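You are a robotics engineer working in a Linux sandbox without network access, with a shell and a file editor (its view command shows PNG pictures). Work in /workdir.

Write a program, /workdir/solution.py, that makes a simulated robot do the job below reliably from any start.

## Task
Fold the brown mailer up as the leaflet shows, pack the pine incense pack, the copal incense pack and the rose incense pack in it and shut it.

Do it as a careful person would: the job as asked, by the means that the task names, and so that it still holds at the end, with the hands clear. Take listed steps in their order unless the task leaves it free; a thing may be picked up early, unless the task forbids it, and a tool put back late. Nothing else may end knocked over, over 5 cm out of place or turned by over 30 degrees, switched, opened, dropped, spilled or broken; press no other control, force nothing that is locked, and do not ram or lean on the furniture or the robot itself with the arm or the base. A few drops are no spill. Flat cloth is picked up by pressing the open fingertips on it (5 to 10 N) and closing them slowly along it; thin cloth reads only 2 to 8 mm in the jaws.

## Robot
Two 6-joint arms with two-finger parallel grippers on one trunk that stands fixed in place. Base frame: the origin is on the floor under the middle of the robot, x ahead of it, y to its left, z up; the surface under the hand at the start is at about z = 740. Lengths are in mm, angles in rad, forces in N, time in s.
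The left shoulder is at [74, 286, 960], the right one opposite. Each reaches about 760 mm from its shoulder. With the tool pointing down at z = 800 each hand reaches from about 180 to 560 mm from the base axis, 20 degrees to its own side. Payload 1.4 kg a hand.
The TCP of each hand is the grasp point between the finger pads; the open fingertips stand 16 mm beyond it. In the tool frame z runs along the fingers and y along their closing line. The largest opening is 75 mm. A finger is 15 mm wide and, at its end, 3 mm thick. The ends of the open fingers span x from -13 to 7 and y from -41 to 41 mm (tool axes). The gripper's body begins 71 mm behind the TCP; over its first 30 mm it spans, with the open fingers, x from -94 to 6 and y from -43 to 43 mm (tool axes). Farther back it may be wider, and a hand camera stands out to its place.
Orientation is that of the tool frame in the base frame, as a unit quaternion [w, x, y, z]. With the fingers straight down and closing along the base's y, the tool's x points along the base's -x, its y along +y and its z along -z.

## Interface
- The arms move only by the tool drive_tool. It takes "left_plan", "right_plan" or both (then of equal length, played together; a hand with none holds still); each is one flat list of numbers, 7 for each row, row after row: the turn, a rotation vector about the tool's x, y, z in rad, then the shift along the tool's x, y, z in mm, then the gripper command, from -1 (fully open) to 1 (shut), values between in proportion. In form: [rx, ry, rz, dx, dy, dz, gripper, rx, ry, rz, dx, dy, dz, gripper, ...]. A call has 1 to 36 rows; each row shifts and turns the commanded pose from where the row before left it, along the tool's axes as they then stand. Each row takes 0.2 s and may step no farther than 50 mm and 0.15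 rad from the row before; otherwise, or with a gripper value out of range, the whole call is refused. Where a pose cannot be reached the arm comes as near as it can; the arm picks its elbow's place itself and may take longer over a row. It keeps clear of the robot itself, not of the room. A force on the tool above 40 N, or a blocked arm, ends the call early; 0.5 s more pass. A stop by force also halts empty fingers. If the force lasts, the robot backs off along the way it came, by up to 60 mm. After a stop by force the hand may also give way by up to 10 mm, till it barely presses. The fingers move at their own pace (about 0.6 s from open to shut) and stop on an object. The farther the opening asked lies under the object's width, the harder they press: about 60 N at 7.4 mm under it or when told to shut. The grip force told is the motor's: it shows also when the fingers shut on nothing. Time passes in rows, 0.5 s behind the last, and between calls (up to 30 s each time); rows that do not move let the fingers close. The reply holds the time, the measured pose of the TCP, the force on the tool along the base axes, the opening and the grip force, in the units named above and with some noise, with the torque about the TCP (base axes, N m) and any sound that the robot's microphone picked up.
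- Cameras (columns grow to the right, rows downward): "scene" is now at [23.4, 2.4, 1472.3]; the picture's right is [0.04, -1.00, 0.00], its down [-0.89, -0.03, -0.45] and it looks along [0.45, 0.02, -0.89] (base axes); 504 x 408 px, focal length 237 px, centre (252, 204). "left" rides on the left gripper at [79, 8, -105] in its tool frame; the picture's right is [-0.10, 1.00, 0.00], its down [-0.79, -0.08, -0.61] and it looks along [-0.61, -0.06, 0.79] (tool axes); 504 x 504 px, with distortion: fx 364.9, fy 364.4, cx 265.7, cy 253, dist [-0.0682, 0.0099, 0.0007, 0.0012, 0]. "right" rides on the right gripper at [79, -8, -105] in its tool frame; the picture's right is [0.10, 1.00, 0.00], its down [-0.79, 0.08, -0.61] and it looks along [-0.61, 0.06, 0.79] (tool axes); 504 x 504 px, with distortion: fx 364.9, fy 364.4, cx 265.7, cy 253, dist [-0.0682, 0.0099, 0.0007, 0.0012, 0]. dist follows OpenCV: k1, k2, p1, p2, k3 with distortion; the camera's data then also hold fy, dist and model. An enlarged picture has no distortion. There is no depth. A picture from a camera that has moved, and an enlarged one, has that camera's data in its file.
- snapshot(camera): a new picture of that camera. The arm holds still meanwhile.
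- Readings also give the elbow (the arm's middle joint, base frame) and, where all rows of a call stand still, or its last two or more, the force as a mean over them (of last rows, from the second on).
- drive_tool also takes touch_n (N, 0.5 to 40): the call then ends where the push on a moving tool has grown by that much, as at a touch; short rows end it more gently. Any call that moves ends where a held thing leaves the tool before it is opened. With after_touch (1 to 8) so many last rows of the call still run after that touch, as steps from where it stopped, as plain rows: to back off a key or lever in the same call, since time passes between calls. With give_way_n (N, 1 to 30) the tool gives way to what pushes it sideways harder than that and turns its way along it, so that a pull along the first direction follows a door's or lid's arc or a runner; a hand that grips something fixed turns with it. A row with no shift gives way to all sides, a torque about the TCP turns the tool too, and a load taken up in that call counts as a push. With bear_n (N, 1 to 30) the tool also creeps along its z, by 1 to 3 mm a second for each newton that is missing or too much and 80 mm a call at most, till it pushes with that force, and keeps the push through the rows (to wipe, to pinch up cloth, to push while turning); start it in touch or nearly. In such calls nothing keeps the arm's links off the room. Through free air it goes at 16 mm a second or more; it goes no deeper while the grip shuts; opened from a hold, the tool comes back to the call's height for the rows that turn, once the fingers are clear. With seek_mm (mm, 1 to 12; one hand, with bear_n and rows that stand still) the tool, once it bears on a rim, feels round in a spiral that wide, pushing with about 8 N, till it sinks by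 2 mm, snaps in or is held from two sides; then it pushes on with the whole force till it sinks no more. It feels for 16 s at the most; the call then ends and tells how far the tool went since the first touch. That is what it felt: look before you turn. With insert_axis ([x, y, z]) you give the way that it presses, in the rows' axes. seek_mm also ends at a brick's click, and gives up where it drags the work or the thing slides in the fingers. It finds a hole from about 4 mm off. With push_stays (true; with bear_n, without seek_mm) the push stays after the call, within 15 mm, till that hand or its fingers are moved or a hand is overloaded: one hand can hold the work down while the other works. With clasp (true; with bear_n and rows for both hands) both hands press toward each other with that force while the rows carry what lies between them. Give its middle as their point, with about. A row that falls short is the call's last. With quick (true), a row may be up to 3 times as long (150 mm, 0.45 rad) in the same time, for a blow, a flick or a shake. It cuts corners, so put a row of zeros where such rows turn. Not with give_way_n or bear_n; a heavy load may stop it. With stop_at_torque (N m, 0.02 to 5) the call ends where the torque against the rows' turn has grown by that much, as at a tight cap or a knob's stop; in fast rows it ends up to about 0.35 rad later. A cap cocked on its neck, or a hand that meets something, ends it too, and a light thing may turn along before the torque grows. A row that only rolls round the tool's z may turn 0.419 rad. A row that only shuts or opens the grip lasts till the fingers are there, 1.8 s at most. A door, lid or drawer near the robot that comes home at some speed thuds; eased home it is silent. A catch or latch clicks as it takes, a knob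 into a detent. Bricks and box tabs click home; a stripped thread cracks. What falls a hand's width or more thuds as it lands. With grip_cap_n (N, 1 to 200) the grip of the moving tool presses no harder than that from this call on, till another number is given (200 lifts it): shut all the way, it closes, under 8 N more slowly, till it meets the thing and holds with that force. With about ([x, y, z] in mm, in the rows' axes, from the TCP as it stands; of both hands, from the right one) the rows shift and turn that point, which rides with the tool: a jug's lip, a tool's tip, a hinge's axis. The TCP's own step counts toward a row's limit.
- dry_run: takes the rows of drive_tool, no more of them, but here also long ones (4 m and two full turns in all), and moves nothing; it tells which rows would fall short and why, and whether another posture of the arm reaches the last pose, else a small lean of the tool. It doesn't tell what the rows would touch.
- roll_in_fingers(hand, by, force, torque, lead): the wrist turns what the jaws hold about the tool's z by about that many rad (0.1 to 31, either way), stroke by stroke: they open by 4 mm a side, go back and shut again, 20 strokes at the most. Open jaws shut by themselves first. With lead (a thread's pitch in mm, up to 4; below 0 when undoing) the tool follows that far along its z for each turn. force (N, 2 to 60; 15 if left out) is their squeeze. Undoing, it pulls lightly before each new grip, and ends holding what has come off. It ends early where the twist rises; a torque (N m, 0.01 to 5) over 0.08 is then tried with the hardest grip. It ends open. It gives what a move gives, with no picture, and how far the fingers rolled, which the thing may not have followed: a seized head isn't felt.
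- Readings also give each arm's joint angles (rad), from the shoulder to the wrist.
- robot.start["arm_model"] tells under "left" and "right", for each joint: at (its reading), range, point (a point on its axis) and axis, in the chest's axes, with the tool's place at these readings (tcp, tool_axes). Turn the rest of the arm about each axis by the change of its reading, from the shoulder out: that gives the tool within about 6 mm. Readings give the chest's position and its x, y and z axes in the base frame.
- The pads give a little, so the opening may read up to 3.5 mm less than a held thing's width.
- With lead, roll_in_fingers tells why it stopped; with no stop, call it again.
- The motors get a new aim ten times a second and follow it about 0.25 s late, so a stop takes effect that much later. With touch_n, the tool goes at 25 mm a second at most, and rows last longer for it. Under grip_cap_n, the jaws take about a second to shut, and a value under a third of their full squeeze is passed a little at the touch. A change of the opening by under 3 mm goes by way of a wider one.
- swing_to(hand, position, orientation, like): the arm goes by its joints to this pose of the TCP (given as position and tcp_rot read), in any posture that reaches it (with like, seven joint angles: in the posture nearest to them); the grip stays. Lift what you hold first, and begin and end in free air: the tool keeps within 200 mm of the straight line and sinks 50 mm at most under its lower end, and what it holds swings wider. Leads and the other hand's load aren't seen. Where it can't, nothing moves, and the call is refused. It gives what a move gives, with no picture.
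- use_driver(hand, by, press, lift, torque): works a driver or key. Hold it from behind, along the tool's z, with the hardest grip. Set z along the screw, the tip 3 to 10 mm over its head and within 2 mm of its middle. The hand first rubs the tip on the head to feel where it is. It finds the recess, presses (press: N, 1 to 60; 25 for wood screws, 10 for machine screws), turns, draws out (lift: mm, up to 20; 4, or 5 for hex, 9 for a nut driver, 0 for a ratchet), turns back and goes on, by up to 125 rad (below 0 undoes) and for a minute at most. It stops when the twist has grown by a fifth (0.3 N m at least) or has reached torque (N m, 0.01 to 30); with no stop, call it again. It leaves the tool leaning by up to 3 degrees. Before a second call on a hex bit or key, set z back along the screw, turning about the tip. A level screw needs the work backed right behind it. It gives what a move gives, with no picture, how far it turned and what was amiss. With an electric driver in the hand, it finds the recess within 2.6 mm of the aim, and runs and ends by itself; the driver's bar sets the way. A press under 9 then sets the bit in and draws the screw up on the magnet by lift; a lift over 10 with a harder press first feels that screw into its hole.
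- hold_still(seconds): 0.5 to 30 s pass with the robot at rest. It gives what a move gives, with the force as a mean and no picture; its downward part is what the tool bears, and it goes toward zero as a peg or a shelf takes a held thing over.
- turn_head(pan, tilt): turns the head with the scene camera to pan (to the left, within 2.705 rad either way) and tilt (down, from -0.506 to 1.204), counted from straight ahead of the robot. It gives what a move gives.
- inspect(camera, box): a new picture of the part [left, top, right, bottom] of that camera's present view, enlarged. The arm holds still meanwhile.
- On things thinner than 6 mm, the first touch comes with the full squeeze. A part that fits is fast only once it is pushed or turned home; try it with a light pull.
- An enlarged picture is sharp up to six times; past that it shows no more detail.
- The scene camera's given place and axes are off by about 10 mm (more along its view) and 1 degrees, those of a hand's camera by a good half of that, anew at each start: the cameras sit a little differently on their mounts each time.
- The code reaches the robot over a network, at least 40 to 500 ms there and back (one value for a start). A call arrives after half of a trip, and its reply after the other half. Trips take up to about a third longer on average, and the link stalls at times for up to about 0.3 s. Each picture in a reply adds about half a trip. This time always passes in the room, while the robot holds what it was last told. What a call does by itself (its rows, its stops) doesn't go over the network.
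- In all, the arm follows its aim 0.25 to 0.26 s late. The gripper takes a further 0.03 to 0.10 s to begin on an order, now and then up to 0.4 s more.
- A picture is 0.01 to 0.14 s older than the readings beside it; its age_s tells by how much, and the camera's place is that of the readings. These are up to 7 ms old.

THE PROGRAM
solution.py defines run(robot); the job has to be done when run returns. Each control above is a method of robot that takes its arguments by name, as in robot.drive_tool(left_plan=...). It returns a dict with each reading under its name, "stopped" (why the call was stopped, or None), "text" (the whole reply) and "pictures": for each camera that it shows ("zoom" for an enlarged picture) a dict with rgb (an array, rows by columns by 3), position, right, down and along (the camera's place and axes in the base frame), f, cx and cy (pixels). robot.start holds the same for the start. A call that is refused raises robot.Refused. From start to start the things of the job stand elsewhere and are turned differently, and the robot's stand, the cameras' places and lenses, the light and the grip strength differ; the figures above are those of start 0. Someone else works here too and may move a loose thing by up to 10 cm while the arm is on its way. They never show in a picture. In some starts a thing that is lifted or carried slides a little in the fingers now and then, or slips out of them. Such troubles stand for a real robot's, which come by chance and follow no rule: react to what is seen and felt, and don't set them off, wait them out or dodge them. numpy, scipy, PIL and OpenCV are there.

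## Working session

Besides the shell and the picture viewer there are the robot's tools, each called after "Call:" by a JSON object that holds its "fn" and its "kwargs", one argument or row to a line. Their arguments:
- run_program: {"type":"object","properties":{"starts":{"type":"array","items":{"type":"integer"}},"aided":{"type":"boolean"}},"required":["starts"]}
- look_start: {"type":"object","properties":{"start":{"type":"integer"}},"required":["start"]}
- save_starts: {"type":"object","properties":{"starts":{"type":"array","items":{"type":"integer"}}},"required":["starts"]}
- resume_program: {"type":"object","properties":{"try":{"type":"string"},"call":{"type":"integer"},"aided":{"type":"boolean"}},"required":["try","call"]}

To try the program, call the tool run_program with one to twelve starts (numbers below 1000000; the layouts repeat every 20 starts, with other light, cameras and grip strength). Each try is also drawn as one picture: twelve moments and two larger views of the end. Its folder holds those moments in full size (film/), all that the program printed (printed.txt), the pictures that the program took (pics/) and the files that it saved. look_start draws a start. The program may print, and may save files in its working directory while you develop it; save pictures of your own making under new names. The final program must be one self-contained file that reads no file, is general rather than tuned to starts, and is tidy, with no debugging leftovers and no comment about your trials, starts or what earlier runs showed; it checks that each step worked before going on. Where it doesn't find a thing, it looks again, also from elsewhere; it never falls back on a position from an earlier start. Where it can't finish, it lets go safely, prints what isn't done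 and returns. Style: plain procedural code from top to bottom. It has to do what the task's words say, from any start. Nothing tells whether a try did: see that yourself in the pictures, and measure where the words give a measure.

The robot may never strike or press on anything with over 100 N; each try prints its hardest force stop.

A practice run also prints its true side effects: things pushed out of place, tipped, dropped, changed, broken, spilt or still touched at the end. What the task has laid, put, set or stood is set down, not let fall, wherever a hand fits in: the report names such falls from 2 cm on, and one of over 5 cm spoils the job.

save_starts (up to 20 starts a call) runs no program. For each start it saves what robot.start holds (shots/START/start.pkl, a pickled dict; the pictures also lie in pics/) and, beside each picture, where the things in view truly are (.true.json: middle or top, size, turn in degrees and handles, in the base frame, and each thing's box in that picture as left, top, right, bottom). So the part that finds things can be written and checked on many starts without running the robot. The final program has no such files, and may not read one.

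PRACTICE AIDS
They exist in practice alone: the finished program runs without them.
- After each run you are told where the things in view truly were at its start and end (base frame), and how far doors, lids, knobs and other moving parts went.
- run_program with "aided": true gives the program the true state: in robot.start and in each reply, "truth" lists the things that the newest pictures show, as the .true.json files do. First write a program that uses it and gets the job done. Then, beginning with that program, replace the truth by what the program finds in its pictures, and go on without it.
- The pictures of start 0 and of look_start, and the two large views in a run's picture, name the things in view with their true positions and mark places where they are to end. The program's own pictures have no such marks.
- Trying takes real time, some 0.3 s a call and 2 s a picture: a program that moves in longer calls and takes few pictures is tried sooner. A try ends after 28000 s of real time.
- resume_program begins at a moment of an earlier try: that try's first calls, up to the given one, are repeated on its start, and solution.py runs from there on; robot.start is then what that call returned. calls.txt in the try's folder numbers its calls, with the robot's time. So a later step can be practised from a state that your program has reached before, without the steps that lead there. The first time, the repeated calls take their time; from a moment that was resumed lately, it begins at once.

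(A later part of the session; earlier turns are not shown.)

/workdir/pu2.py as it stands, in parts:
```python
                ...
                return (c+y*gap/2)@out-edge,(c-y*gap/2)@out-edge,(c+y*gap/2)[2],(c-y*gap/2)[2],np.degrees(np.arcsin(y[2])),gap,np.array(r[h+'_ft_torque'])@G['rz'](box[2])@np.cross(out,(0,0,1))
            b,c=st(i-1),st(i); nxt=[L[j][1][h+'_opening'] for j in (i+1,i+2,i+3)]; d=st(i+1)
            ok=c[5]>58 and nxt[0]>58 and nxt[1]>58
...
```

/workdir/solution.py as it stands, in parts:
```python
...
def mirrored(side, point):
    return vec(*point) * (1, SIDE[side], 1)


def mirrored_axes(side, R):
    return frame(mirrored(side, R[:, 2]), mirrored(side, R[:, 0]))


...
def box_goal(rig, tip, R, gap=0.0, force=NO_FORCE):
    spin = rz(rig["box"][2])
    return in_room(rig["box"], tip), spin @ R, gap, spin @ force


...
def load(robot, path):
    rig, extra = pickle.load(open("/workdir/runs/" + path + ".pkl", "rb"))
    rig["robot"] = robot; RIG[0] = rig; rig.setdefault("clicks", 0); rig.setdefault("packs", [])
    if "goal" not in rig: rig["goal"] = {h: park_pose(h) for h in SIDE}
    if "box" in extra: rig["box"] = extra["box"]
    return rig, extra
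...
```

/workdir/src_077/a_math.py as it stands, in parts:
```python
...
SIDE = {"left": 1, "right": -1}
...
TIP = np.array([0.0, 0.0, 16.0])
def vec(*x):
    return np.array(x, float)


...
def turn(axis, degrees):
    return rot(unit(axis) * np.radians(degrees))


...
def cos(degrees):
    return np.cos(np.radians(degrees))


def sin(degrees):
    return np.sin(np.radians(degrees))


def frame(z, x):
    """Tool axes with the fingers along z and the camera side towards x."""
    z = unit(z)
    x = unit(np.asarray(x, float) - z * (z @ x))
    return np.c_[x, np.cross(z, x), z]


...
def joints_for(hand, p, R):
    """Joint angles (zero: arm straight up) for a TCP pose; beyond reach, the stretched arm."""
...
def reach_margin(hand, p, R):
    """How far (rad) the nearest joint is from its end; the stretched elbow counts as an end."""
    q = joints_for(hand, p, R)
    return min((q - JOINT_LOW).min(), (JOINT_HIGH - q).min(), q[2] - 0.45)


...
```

```bash
cd /workdir && sed -i "s/for j in (i+1,i+2,i+3)\]; d=st/for j in (i+1,min(i+2,len(L)-1))]; d=st/" pu2.py; python3 pu2.py runs/077_start*
```

```text
S 127 l outer  3.5 z  0.1 inner z  2.7 roll -2.0 tq  0.19 | gap 69.7 outer  1.8 inner -67.9 | gap 67 inner -69.4 | 64 
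S 127 r outer  1.8 z  0.2 inner z  3.0 roll -2.2 tq  0.42 | gap 71.0 outer  0.1 inner -70.8 | gap 67 inner -68.8 | 64 
S 137 l outer -2.3 z  3.5 inner z  3.0 roll  0.4 tq  0.05 | gap 70.7 outer -3.4 inner -74.0 | gap 44 inner -71.0 | 73 FAIL
S 137 l outer -2.9 z  3.3 inner z  2.9 roll  0.3 tq  0.21 | gap 70.7 outer -3.7 inner -74.4 | gap 47 inner -71.6 | 73 FAIL
S 137 l outer -3.4 z  3.3 inner z  2.8 roll  0.4 tq  0.05 | gap 71.0 outer -4.5 inner -75.4 | gap 47 inner -72.4 | 73 FAIL
S 137 l outer -2.4 z  3.5 inner z  3.4 roll  0.1 tq  0.38 | gap 68.2 outer -4.9 inner -73.0 | gap 42 inner -70.0 | 73 FAIL
S 137 l outer -1.6 z  3.4 inner z  2.9 roll  0.3 tq  0.21 | gap 71.0 outer -2.5 inner -73.5 | gap 47 inner -70.8 | 73 FAIL
S 137 l outer -2.8 z  3.3 inner z  3.3 roll  0.0 tq  0.69 | gap 58.4 outer -7.6 inner -66.0 | gap  0 inner -54.8 | 73 FAIL
S 137 l outer -2.0 z  3.7 inner z  3.3 roll  0.3 tq  0.02 | gap 54.9 outer -11.9 inner -66.8 | gap 16 inner -45.8 | 73 FAIL
S 137 r outer  5.1 z  0.6 inner z  2.8 roll -1.8 tq -0.15 | gap 65.5 outer -0.8 inner -66.2 | gap 55 inner -63.7 | 15 FAIL
S 137 r outer  3.7 z -0.1 inner z  2.7 roll -2.2 tq  0.16 | gap 71.4 outer  2.7 inner -68.7 | gap 43 inner -67.0 | 73 FAIL
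S 137 r outer  3.7 z -0.7 inner z  2.0 roll -2.1 tq  0.25 | gap 69.6 outer  3.0 inner -66.6 | gap 43 inner -64.3 | 73 FAIL
S 137 r outer  2.4 z -0.1 inner z  2.6 roll -2.1 tq  0.23 | gap 70.7 outer  1.8 inner -68.9 | gap 37 inner -65.8 | 72 FAIL
S 137 r outer  3.4 z -0.2 inner z  2.5 roll -2.2 tq  0.21 | gap 70.7 outer  3.1 inner -67.5 | gap 46 inner -65.6 | 74 FAIL
S 137 r outer  3.5 z -0.4 inner z  2.3 roll -2.2 tq  0.42 | gap 67.5 outer  1.6 inner -65.9 | gap 67 inner -67.2 | 64 
S 140 l outer  2.6 z  0.9 inner z  3.7 roll -2.1 tq  0.51 | gap 71.4 outer  1.2 inner -70.1 | gap 32 inner -64.9 | 73 FAIL
S 140 l outer  1.6 z  1.1 inner z  3.9 roll -2.2 tq  0.39 | gap 67.4 outer -0.3 inner -67.7 | gap 67 inner -69.2 | 65 
S 140 r outer  4.7 z -0.2 inner z  2.1 roll -1.8 tq  0.08 | gap 73.1 outer  4.0 inner -69.0 | gap 45 inner -67.6 | 73 FAIL
S 140 r outer  3.9 z -0.4 inner z  2.1 roll -2.0 tq  0.13 | gap 66.1 outer  0.9 inner -65.2 | gap 65 inner -66.5 | 65 
S 141 l outer  3.1 z  0.5 inner z  3.2 roll -2.1 tq  0.25 | gap 68.5 outer  0.9 inner -67.5 | gap 67 inner -68.2 | 65 
S 141 r outer  5.0 z  0.3 inner z  2.7 roll -1.9 tq  0.27 | gap 68.8 outer  2.4 inner -66.3 | gap 66 inner -67.2 | 65 
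S 143 l outer  1.2 z  0.8 inner z  3.1 roll -1.8 tq -0.18 | gap 70.6 outer -0.3 inner -70.8 | gap 70 inner -72.5 | 65 
S 143 r outer  3.3 z  1.3 inner z  3.6 roll -1.7 tq  0.55 | gap 71.5 outer  2.3 inner -69.2 | gap 68 inner -67.9 | 65 
S 145 l outer  1.6 z  0.3 inner z  2.8 roll -2.0 tq -0.25 | gap 70.6 outer  0.6 inner -70.0 | gap 48 inner -69.1 | 73 FAIL
S 145 l outer  2.6 z  0.7 inner z  3.3 roll -2.0 tq -0.17 | gap 67.2 outer -1.4 inner -68.5 | gap 67 inner -69.3 | 65 
S 145 r outer  1.9 z  0.3 inner z  3.1 roll -2.1 tq  0.43 | gap 70.8 outer  0.1 inner -70.6 | gap 69 inner -70.3 | 65 
S 146 l outer  4.8 z  1.6 inner z  3.7 roll -1.6 tq  0.36 | gap 71.1 outer  4.1 inner -66.9 | gap 66 inner -66.0 | 65 
S 146 r outer  6.4 z -1.4 inner z  1.5 roll -2.2 tq -0.00 | gap 63.7 outer  0.3 inner -63.3 | gap 64 inner -64.7 | 64 
S 148 l outer  3.7 z  1.2 inner z  3.3 roll -1.6 tq -0.09 | gap 70.8 outer  2.8 inner -68.0 | gap 68 inner -69.2 | 64 
S 148 r outer  2.0 z  0.3 inner z  2.8 roll -1.9 tq  0.46 | gap 69.9 outer  1.3 inner -68.5 | gap 68 inner -69.5 | 65 
S 152 l outer -0.1 z  0.9 inner z  3.4 roll -1.9 tq  0.48 | gap 70.9 outer -0.4 inner -71.2 | gap 68 inner -70.9 | 65 
S 152 r outer  4.3 z  0.9 inner z  3.2 roll -1.8 tq  0.10 | gap 72.6 outer  3.2 inner -69.4 | gap 45 inner -67.2 | 73 FAIL
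S 152 r outer  2.7 z  0.9 inner z  3.2 roll -1.9 tq  0.54 | gap 68.4 outer  1.6 inner -66.8 | gap 67 inner -67.7 | 65 
S 154 l outer  5.3 z  3.4 inner z  5.8 roll -1.9 tq -0.28 | gap 71.3 outer  4.5 inner -66.8 | gap 45 inner -66.1 | 73 FAIL
S 154 l outer  3.7 z  5.0 inner z  7.7 roll -2.1 tq -0.28 | gap 71.3 outer  3.0 inner -68.3 | gap 67 inner -69.6 | 64 
S 154 r outer -0.1 z  0.4 inner z  2.9 roll -2.0 tq -0.05 | gap 71.6 outer -1.9 inner -73.4 | gap 71 inner -75.0 | 68 
S 159 l outer  1.0 z  0.1 inner z  2.3 roll -1.8 tq  0.47 | gap 70.6 outer  0.4 inner -70.2 | gap 68 inner -69.2 | 65 
S 159 r outer  2.4 z -0.3 inner z  2.3 roll -1.9 tq  0.30 | gap 71.0 outer  0.7 inner -70.3 | gap 68 inner -70.0 | 65 
F 127 l outer  1.1 z -2.3 inner z  0.3 roll -2.1 tq -0.05 | gap 66.4 outer -1.7 inner -68.1 | gap 66 inner -68.9 | 66 
F 137 r outer  4.1 z  0.5 inner z  2.8 roll -1.8 tq -0.64 | gap 67.2 outer -0.8 inner -67.9 | gap 67 inner -69.4 | 67 
F 140 r outer  3.4 z -0.4 inner z  2.3 roll -2.1 tq -0.49 | gap 66.6 outer -0.6 inner -67.1 | gap 66 inner -68.2 | 66 
F 141 l outer  1.5 z -3.1 inner z -0.4 roll -2.1 tq -0.22 | gap 66.5 outer -2.1 inner -68.5 | gap 66 inner -68.9 | 66 
F 142 r outer  3.9 z  0.8 inner z  3.2 roll -1.9 tq -0.26 | gap 68.1 outer  0.8 inner -67.2 | gap 67 inner -69.2 | 62 
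F 142 r outer  3.9 z  0.4 inner z  3.0 roll -2.0 tq -0.21 | gap 67.0 outer -0.1 inner -67.1 | gap 67 inner -69.5 | 64 
F 142 r outer  1.3 z  0.4 inner z  2.8 roll -1.9 tq -0.16 | gap 67.0 outer -1.0 inner -68.0 | gap 66 inner -70.1 | 62 
F 142 r outer  1.9 z  0.6 inner z  3.1 roll -2.0 tq -0.28 | gap 58.5 outer -6.3 inner -64.7 | gap 23 inner -65.7 | 73 FAIL
F 142 r outer  2.0 z  0.8 inner z  2.9 roll -1.7 tq -0.66 | gap  2.2 outer -59.4 inner -61.5 | gap 73 inner -62.1 | 73 FAIL
F 143 l outer  2.5 z -1.8 inner z  1.4 roll -2.5 tq -0.07 | gap 66.0 outer -2.4 inner -68.3 | gap 66 inner -68.7 | 66 
F 145 l outer  1.8 z -3.3 inner z -0.5 roll -2.2 tq  0.25 | gap 67.5 outer -0.9 inner -68.4 | gap 67 inner -68.5 | 67 
F 146 l outer -0.0 z -4.0 inner z -0.5 roll -2.7 tq  0.40 | gap 57.2 outer -3.7 inner -60.8 | gap 72 inner -60.4 | 72 FAIL
F 146 l outer -2.7 z -3.7 inner z -0.4 roll -2.7 tq  0.26 | gap 56.0 outer -5.4 inner -61.3 | gap 71 inner -62.8 | 71 FAIL
F 146 l outer -0.8 z -2.7 inner z  0.6 roll -2.6 tq  0.27 | gap 65.5 outer -4.6 inner -70.1 | gap 65 inner -70.2 | 65 
F 148 l outer -0.2 z -2.3 inner z  1.1 roll -2.6 tq  0.29 | gap 66.7 outer -2.9 inner -69.6 | gap 66 inner -70.0 | 66 
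F 152 r outer  4.7 z  1.2 inner z  3.8 roll -2.0 tq -0.30 | gap 64.7 outer -0.6 inner -65.3 | gap 65 inner -67.4 | 65 
F 154 l outer  1.6 z  2.7 inner z  5.8 roll -2.4 tq -0.16 | gap 67.7 outer -2.1 inner -69.7 | gap 68 inner -69.3 | 67 
F 159 r outer  3.0 z  0.5 inner z  3.3 roll -2.2 tq  0.31 | gap 66.2 outer  0.2 inner -65.9 | gap 66 inner -67.6 | 66 
```

```bash
cd /workdir && cat > jq.py <<'E'
import pickle,numpy as np,runpy,sys
G=runpy.run_path('solution.py'); np.set_printoptions(precision=2,suppress=True,linewidth=200)
L=pickle.load(open('runs/%s/log.pkl'%sys.argv[1],'rb')); h=sys.argv[4]
for row in L:
    r=row[1]
    if float(sys.argv[2])<r['time']<float(sys.argv[3]) and h+'_plan' in row[0]:
        q=np.array(r[h+'_joint angles'])
        print(r['time'],q[[0,1,3,4,5,6]],'cmd',G['joints_for'](h,*row[2][h]),r[h+'_force'],(r['stopped'] or '')[:90], [l[:150] for l in r['text'].split('\n') if not l.startswith(("time", "left_", "right_", "chest", "head", "left joints", "right joints", "stops so far","stopped"))])
E
python3 jq.py 077_start142 190 208 right; python3 jq.py 077_start142 290 301 right; grep -n "raising the back" runs/077_start{140,159,152}/debug.txt; python3 pu.py runs/077_start140 >/dev/null; python3 - <<'E'
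import pickle,numpy as np,runpy,sys
G=runpy.run_path('solution.py'); np.set_printoptions(precision=2,suppress=True,linewidth=200)
for s in (140,159,152,137):
    L=pickle.load(open('runs/077_start%d/log.pkl'%s,'rb'))
    i=[i for i,row in enumerate(L) if row[0].get('grip_cap_n')==14 and row[3]['right'][3][2]<-20][0]
    for row in L[i:i+3]:
        r=row[1]; print(s,row[4],np.array(r['right_joint angles'])[[0,1,3,4,5,6]],'cmd',G['joints_for']('right',*row[2]['right']),r['right_force'])
E
```

```text
190.4 [ 0.59  0.47  2.21  0.43  1.37 -1.79] cmd [ 0.61  0.55  2.24  0.39 -0.22 -1.8 ] [-2.6, -2.6, 22.5]  []
196.5 [ 0.59  0.47  2.21  0.43  1.38 -1.79] cmd [ 0.61  0.55  2.24  0.39 -0.22 -1.8 ] [-1.0, -3.2, 21.9]  []
198.6 [ 0.63  0.7   1.79  0.93  1.42 -1.75] cmd [ 0.64  0.78  1.82  0.83 -0.16 -1.76] [-4.1, -2.8, 18.7]  []
201.4 [ 0.67  1.07  1.19  1.49  1.49 -1.65] cmd [ 0.68  1.2   1.15  1.32 -0.11 -1.72] [3.1, 1.9, 0.1] stopped in row 8 (right hand): the force on the tool passed its limit at 40 N (the reading []
204.9 [ 0.68  1.15  1.13  1.46  1.49 -1.7 ] cmd [ 0.68  1.2   1.15  1.32 -0.11 -1.72] [3.7, 1.3, 12.8]  []
207.6 [ 0.54  0.25  2.06  0.82  1.38 -1.87] cmd [ 0.53  0.23  2.05  0.84 -0.19 -1.87] [2.9, 2.4, -0.1]  []
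291.9 [ 0.62  0.48  2.18  0.44  1.36 -1.77] cmd [ 0.62  0.55  2.22  0.4  -0.22 -1.77] [-3.1, -2.7, 24.3]  []
294.5 [ 0.65  0.71  1.77  0.93  1.41 -1.73] cmd [ 0.65  0.79  1.8   0.85 -0.16 -1.74] [-2.3, -2.1, 19.2]  []
297.2 [ 0.68  1.06  1.2   1.49  1.46 -1.67] cmd [ 0.68  1.22  1.11  1.35 -0.13 -1.71] [-7.2, -4.5, 9.5] stopped in row 8 (right hand): the force on the tool passed its limit at 40 N (the reading []
300.0 [ 0.68  1.07  1.16  1.49  1.47 -1.64] cmd [ 0.68  1.22  1.11  1.35 -0.13 -1.71] [1.9, 0.7, 1.8] stopped in row 10 (right hand): the force on the tool passed its limit at 40 N (the readin []
runs/077_start140/debug.txt:33:== raising the back wall 194s call 136
runs/077_start159/debug.txt:32:== raising the back wall 183s call 124
runs/077_start152/debug.txt:26:== raising the back wall 160s call 125
140 [331.63 -25.14  47.56] [ 0.62  0.48  2.2   0.46  1.37 -1.77] cmd [ 0.62  0.57  2.23  0.39 -0.23 -1.78] [-3.4, -2.5, 21.9]
140 [331.63 -25.14  47.56] [ 0.65  0.69  1.8   0.93  1.43 -1.73] cmd [ 0.66  0.79  1.81  0.84 -0.17 -1.74] [-2.1, -2.5, 21.1]
140 [331.63 -25.14  47.56] [ 0.69  1.1   1.16  1.53  1.47 -1.64] cmd [ 0.69  1.22  1.13  1.34 -0.13 -1.7 ] [-15.2, -11.6, 24.0]
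159 [334.31 -60.22  48.61] [ 0.47  0.43  2.29  0.46  1.35 -1.89] cmd [ 0.47  0.5   2.31  0.39 -0.24 -1.9 ] [-2.3, -2.3, 23.6]
159 [334.31 -60.22  48.61] [ 0.53  0.64  1.9   0.92  1.43 -1.81] cmd [ 0.53  0.72  1.92  0.81 -0.16 -1.83] [-4.1, -2.2, 18.8]
159 [334.31 -60.22  48.61] [ 0.59  1.04  1.3   1.51  1.5  -1.71] cmd [ 0.59  1.12  1.32  1.26 -0.1  -1.75] [-3.9, -3.3, 18.1]
152 [330.39 -72.47  46.17] [ 0.47  0.38  2.36  0.43  1.36 -1.83] cmd [ 0.48  0.46  2.39  0.34 -0.23 -1.84] [-3.4, -3.2, 21.7]
152 [330.39 -72.47  46.17] [ 0.52  0.59  1.98  0.88  1.43 -1.76] cmd [ 0.54  0.68  2.    0.76 -0.15 -1.78] [-2.5, -2.9, 19.4]
152 [330.39 -72.47  46.17] [ 0.58  0.99  1.42  1.45  1.5  -1.67] cmd [ 0.58  1.07  1.43  1.19 -0.1  -1.71] [-3.5, -3.0, 18.8]
137 [323.58 -41.19  50.84] [ 0.55  0.46  2.23  0.45  1.37 -1.92] cmd [ 0.57  0.56  2.27  0.37 -0.26 -1.91] [-1.5, -1.0, 21.0]
137 [323.58 -41.19  50.84] [ 0.6   0.65  1.89  0.87  1.44 -1.86] cmd [ 0.61  0.74  1.91  0.77 -0.19 -1.86] [-3.2, -1.6, 18.2]
137 [323.58 -41.19  50.84] [ 0.65  1.04  1.28  1.47  1.51 -1.77] cmd [ 0.66  1.13  1.29  1.24 -0.13 -1.8 ] [-4.2, -3.6, 18.0]
```

```bash
cd /workdir && sed -n 60,141p src/a_math.py; python3 - <<'E'
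import numpy as np,runpy
G=runpy.run_path('solution.py'); globals().update(G); np.set_printoptions(precision=2,suppress=True,linewidth=200)
def goal(box,side,roll,lean=12,v=60,camera=(0,1)):
    rig={'box':box}; out=vec(-1,0,0); edge=(-118.5,-v*SIDE[side])
    upright = frame(-vec(*vec(*camera) * sin(lean), cos(lean)), (*camera, 0))
    spin = turn(np.cross(out, (0, 0, 1)), roll); inner=vec(*edge,3)-out*68
    return box_goal(rig, mirrored(side, inner + spin @ out * 33), mirrored_axes(side, spin @ upright))
for y in (-80,-60,-40,-25,-12,0,20,60):
  for x in (320,340):
    o=''
    for side in SIDE:
        for roll in (0,34,40):
            g=goal(vec(x,y,49),side,roll); q=joints_for(side,g[0]-g[1]@TIP,g[1]); o+=' %s%d m%.2f J4 %.2f J6 %.2f|'%(side[0],roll,reach_margin(side,g[0]-g[1]@TIP,g[1]),q[3],q[5])
    print(x,y,o)
E
```

```text
def frame(z, x):
    """Tool axes with the fingers along z and the camera side towards x."""
    z = unit(z)
    x = unit(np.asarray(x, float) - z * (z @ x))
    return np.c_[x, np.cross(z, x), z]


# ---------------------------------------------------------------- arm kinematics

JOINT_POINT = np.array([[0, 0, 0], [20, 0, 0], [20, 0, 264], [-40, 0, 509], [-79.5, 0, 583], [-40, 0, 583]])
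JOINT_AXIS = np.array([[0, 0, 1], [0, 1, 0], [0, 1, 0], [0, 1, 0], [1, 0, 0], [0, 0, 1]], float)
JOINT_LOW = vec(-2.58, -1.535, 0.035, -1.535, -1.535, -2.059)
JOINT_HIGH = vec(2.58, 2.059, 3.054, 1.535, 1.535, 2.059)
LINK_MASS = ((1, (20, 0, 132), 1.5), (2, (-35, 0, 385), 1.0), (3, (-60, 0, 560), 0.5),
             (4, (-45, 0, 590), 0.4), (5, (-40, 0, 660), 0.7))
WRIST_TO_TCP = vec(44, 0, 166.25)


def shoulder(hand):
    return vec(60, 300 * SIDE[hand], 960)


def joints_for(hand, p, R):
    """Joint angles (zero: arm straight up) for a TCP pose; beyond reach, the stretched arm."""
    w = p - R @ WRIST_TO_TCP - shoulder(hand)
    swing = np.arctan2(w[1], w[0])
    local = rot((0, 0, -swing)) @ R
    yaw = -np.arcsin(np.clip(local[1, 2], -1, 1))
    pitch = (np.arctan2(local[0, 2], local[2, 2]) + 0.5) % (2 * np.pi) - 0.5
    rest = (rot((0, pitch, 0)) @ rot((yaw, 0, 0))).T @ local
    x = np.hypot(w[0], w[1]) - 20 - 74 * np.sin(pitch)
    z = w[2] - 74 * np.cos(pitch)
    upper, fore = 264, np.hypot(60, 245)
    bend = np.arccos(np.clip((x * x + z * z - upper ** 2 - fore ** 2) / (2 * upper * fore), -1, 1))
    lift = np.arctan2(x, z) - np.arctan2(fore * np.sin(bend), upper + fore * np.cos(bend))
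    elbow = bend + np.arctan2(60, 245)
    return vec(swing, lift, elbow, pitch - lift - elbow, yaw, np.arctan2(rest[1, 0], rest[0, 0]))


def reach_margin(hand, p, R):
    """How far (rad) the nearest joint is from its end; the stretched elbow counts as an end."""
    q = joints_for(hand, p, R)
    return min((q - JOINT_LOW).min(), (JOINT_HIGH - q).min(), q[2] - 0.45)


# Balls (centre in tool axes from the fingertips, radius) that stand for the hand behind its fingers.
HAND_BALLS = np.array([(x, y, -102, 17) for x in (-8, -80) for y in (-30, 30)]
                      + [(85, 0, -129, 22), (-44, 0, -150, 32), (-44, 0, -185, 45)], float)


def room_margin(tip, R):
    """How far the hand is from the table and from the robot's own plate, which overhangs the table."""
    x, _, z = (tip + HAND_BALLS[:, :3] @ R.T).T
    return (np.minimum(np.maximum(x - 162, z - 852), z - TABLE) - HAND_BALLS[:, 3]).min()


def links_at(hand, q):
    R, t, links = np.eye(3), shoulder(hand), []
    for point, axis, angle in zip(JOINT_POINT, JOINT_AXIS, q):
        step = rot(axis * angle)
        t = t + R @ (point - step @ point)
        R = R @ step
        links.append((R, t))
    return links


def tool_at(hand, q):
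    R, t = links_at(hand, q)[-1]
    return t + R @ (JOINT_POINT[5] + WRIST_TO_TCP), R


def weight_torques(hand, q):
    links = links_at(hand, q)
    points = np.array([t + R @ p for (R, t), p in zip(links, JOINT_POINT)])
    axes = np.array([R @ a for (R, _), a in zip(links, JOINT_AXIS)])
    torque = np.zeros(6)
    for k, centre, mass in LINK_MASS:
        arm = links[k][1] + links[k][0] @ centre - points[:k + 1]
        torque[:k + 1] += 9.81e-3 * mass * (arm[:, 0] * axes[:k + 1, 1] - arm[:, 1] * axes[:k + 1, 0])
    return torque

320 -80  l0 m-0.12 J4 1.17 J6 -0.37| l34 m0.61 J4 0.61 J6 -0.33| l40 m0.65 J4 0.55 J6 -0.34| r0 m0.08 J4 0.51 J6 -1.98| r34 m0.23 J4 1.30 J6 -1.81| r40 m0.09 J4 1.44 J6 -1.78|
340 -80  l0 m-0.21 J4 1.21 J6 -0.33| l34 m0.46 J4 0.71 J6 -0.30| l40 m0.50 J4 0.65 J6 -0.31| r0 m0.05 J4 0.55 J6 -2.01| r34 m0.18 J4 1.36 J6 -1.83| r40 m0.03 J4 1.50 J6 -1.80|
320 -60  l0 m0.32 J4 0.95 J6 -0.35| l34 m0.74 J4 0.56 J6 -0.31| l40 m0.77 J4 0.51 J6 -0.31| r0 m0.15 J4 0.51 J6 -1.91| r34 m0.20 J4 1.33 J6 -1.77| r40 m0.05 J4 1.48 J6 -1.75|
340 -60  l0 m0.15 J4 1.03 J6 -0.32| l34 m0.61 J4 0.65 J6 -0.27| l40 m0.64 J4 0.60 J6 -0.28| r0 m0.11 J4 0.55 J6 -1.95| r34 m0.14 J4 1.39 J6 -1.79| r40 m-0.01 J4 1.55 J6 -1.77|
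320 -40  l0 m0.54 J4 0.84 J6 -0.33| l34 m0.85 J4 0.52 J6 -0.28| l40 m0.87 J4 0.48 J6 -0.28| r0 m0.21 J4 0.52 J6 -1.85| r34 m0.16 J4 1.37 J6 -1.74| r40 m0.01 J4 1.53 J6 -1.72|
340 -40  l0 m0.42 J4 0.89 J6 -0.30| l34 m0.73 J4 0.60 J6 -0.24| l40 m0.75 J4 0.56 J6 -0.24| r0 m0.17 J4 0.56 J6 -1.89| r34 m0.10 J4 1.43 J6 -1.76| r40 m-0.06 J4 1.59 J6 -1.74|
320 -25  l0 m0.67 J4 0.78 J6 -0.32| l34 m0.93 J4 0.50 J6 -0.25| l40 m0.87 J4 0.46 J6 -0.25| r0 m0.25 J4 0.53 J6 -1.81| r34 m0.13 J4 1.40 J6 -1.71| r40 m-0.03 J4 1.56 J6 -1.70|
340 -25  l0 m0.57 J4 0.82 J6 -0.28| l34 m0.81 J4 0.57 J6 -0.22| l40 m0.83 J4 0.54 J6 -0.22| r0 m0.21 J4 0.57 J6 -1.85| r34 m0.07 J4 1.46 J6 -1.74| r40 m-0.10 J4 1.64 J6 -1.72|
320 -12  l0 m0.76 J4 0.73 J6 -0.30| l34 m0.98 J4 0.48 J6 -0.23| l40 m0.87 J4 0.45 J6 -0.23| r0 m0.28 J4 0.53 J6 -1.78| r34 m0.11 J4 1.43 J6 -1.69| r40 m-0.06 J4 1.60 J6 -1.68|
340 -12  l0 m0.67 J4 0.77 J6 -0.27| l34 m0.88 J4 0.55 J6 -0.20| l40 m0.86 J4 0.53 J6 -0.19| r0 m0.24 J4 0.57 J6 -1.81| r34 m0.04 J4 1.49 J6 -1.72| r40 m-0.14 J4 1.68 J6 -1.70|
320 0  l0 m0.84 J4 0.69 J6 -0.29| l34 m0.97 J4 0.47 J6 -0.21| l40 m0.86 J4 0.44 J6 -0.20| r0 m0.31 J4 0.54 J6 -1.75| r34 m0.08 J4 1.46 J6 -1.68| r40 m-0.10 J4 1.63 J6 -1.67|
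340 0  l0 m0.76 J4 0.73 J6 -0.26| l34 m0.93 J4 0.54 J6 -0.18| l40 m0.85 J4 0.52 J6 -0.17| r0 m0.27 J4 0.58 J6 -1.78| r34 m0.01 J4 1.52 J6 -1.70| r40 m-0.18 J4 1.72 J6 -1.69|
320 20  l0 m0.91 J4 0.62 J6 -0.27| l34 m0.96 J4 0.45 J6 -0.18| l40 m0.85 J4 0.43 J6 -0.16| r0 m0.36 J4 0.56 J6 -1.70| r34 m0.03 J4 1.51 J6 -1.65| r40 m-0.17 J4 1.70 J6 -1.64|
340 20  l0 m0.87 J4 0.66 J6 -0.23| l34 m0.96 J4 0.52 J6 -0.14| l40 m0.85 J4 0.51 J6 -0.13| r0 m0.32 J4 0.60 J6 -1.74| r34 m-0.05 J4 1.58 J6 -1.67| r40 m-0.27 J4 1.81 J6 -1.66|
320 60  l0 m1.01 J4 0.52 J6 -0.22| l34 m0.95 J4 0.43 J6 -0.09| l40 m0.84 J4 0.43 J6 -0.07| r0 m0.45 J4 0.60 J6 -1.61| r34 m-0.11 J4 1.65 J6 -1.60| r40 m-0.44 J4 1.97 J6 -1.59|
340 60  l0 m0.98 J4 0.55 J6 -0.18| l34 m0.94 J4 0.50 J6 -0.06| l40 m0.83 J4 0.51 J6 -0.04| r0 m0.41 J4 0.64 J6 -1.65| r34 m-0.23 J4 1.76 J6 -1.62| r40 m-0.51 J4 2.05 J6 -1.62|
```

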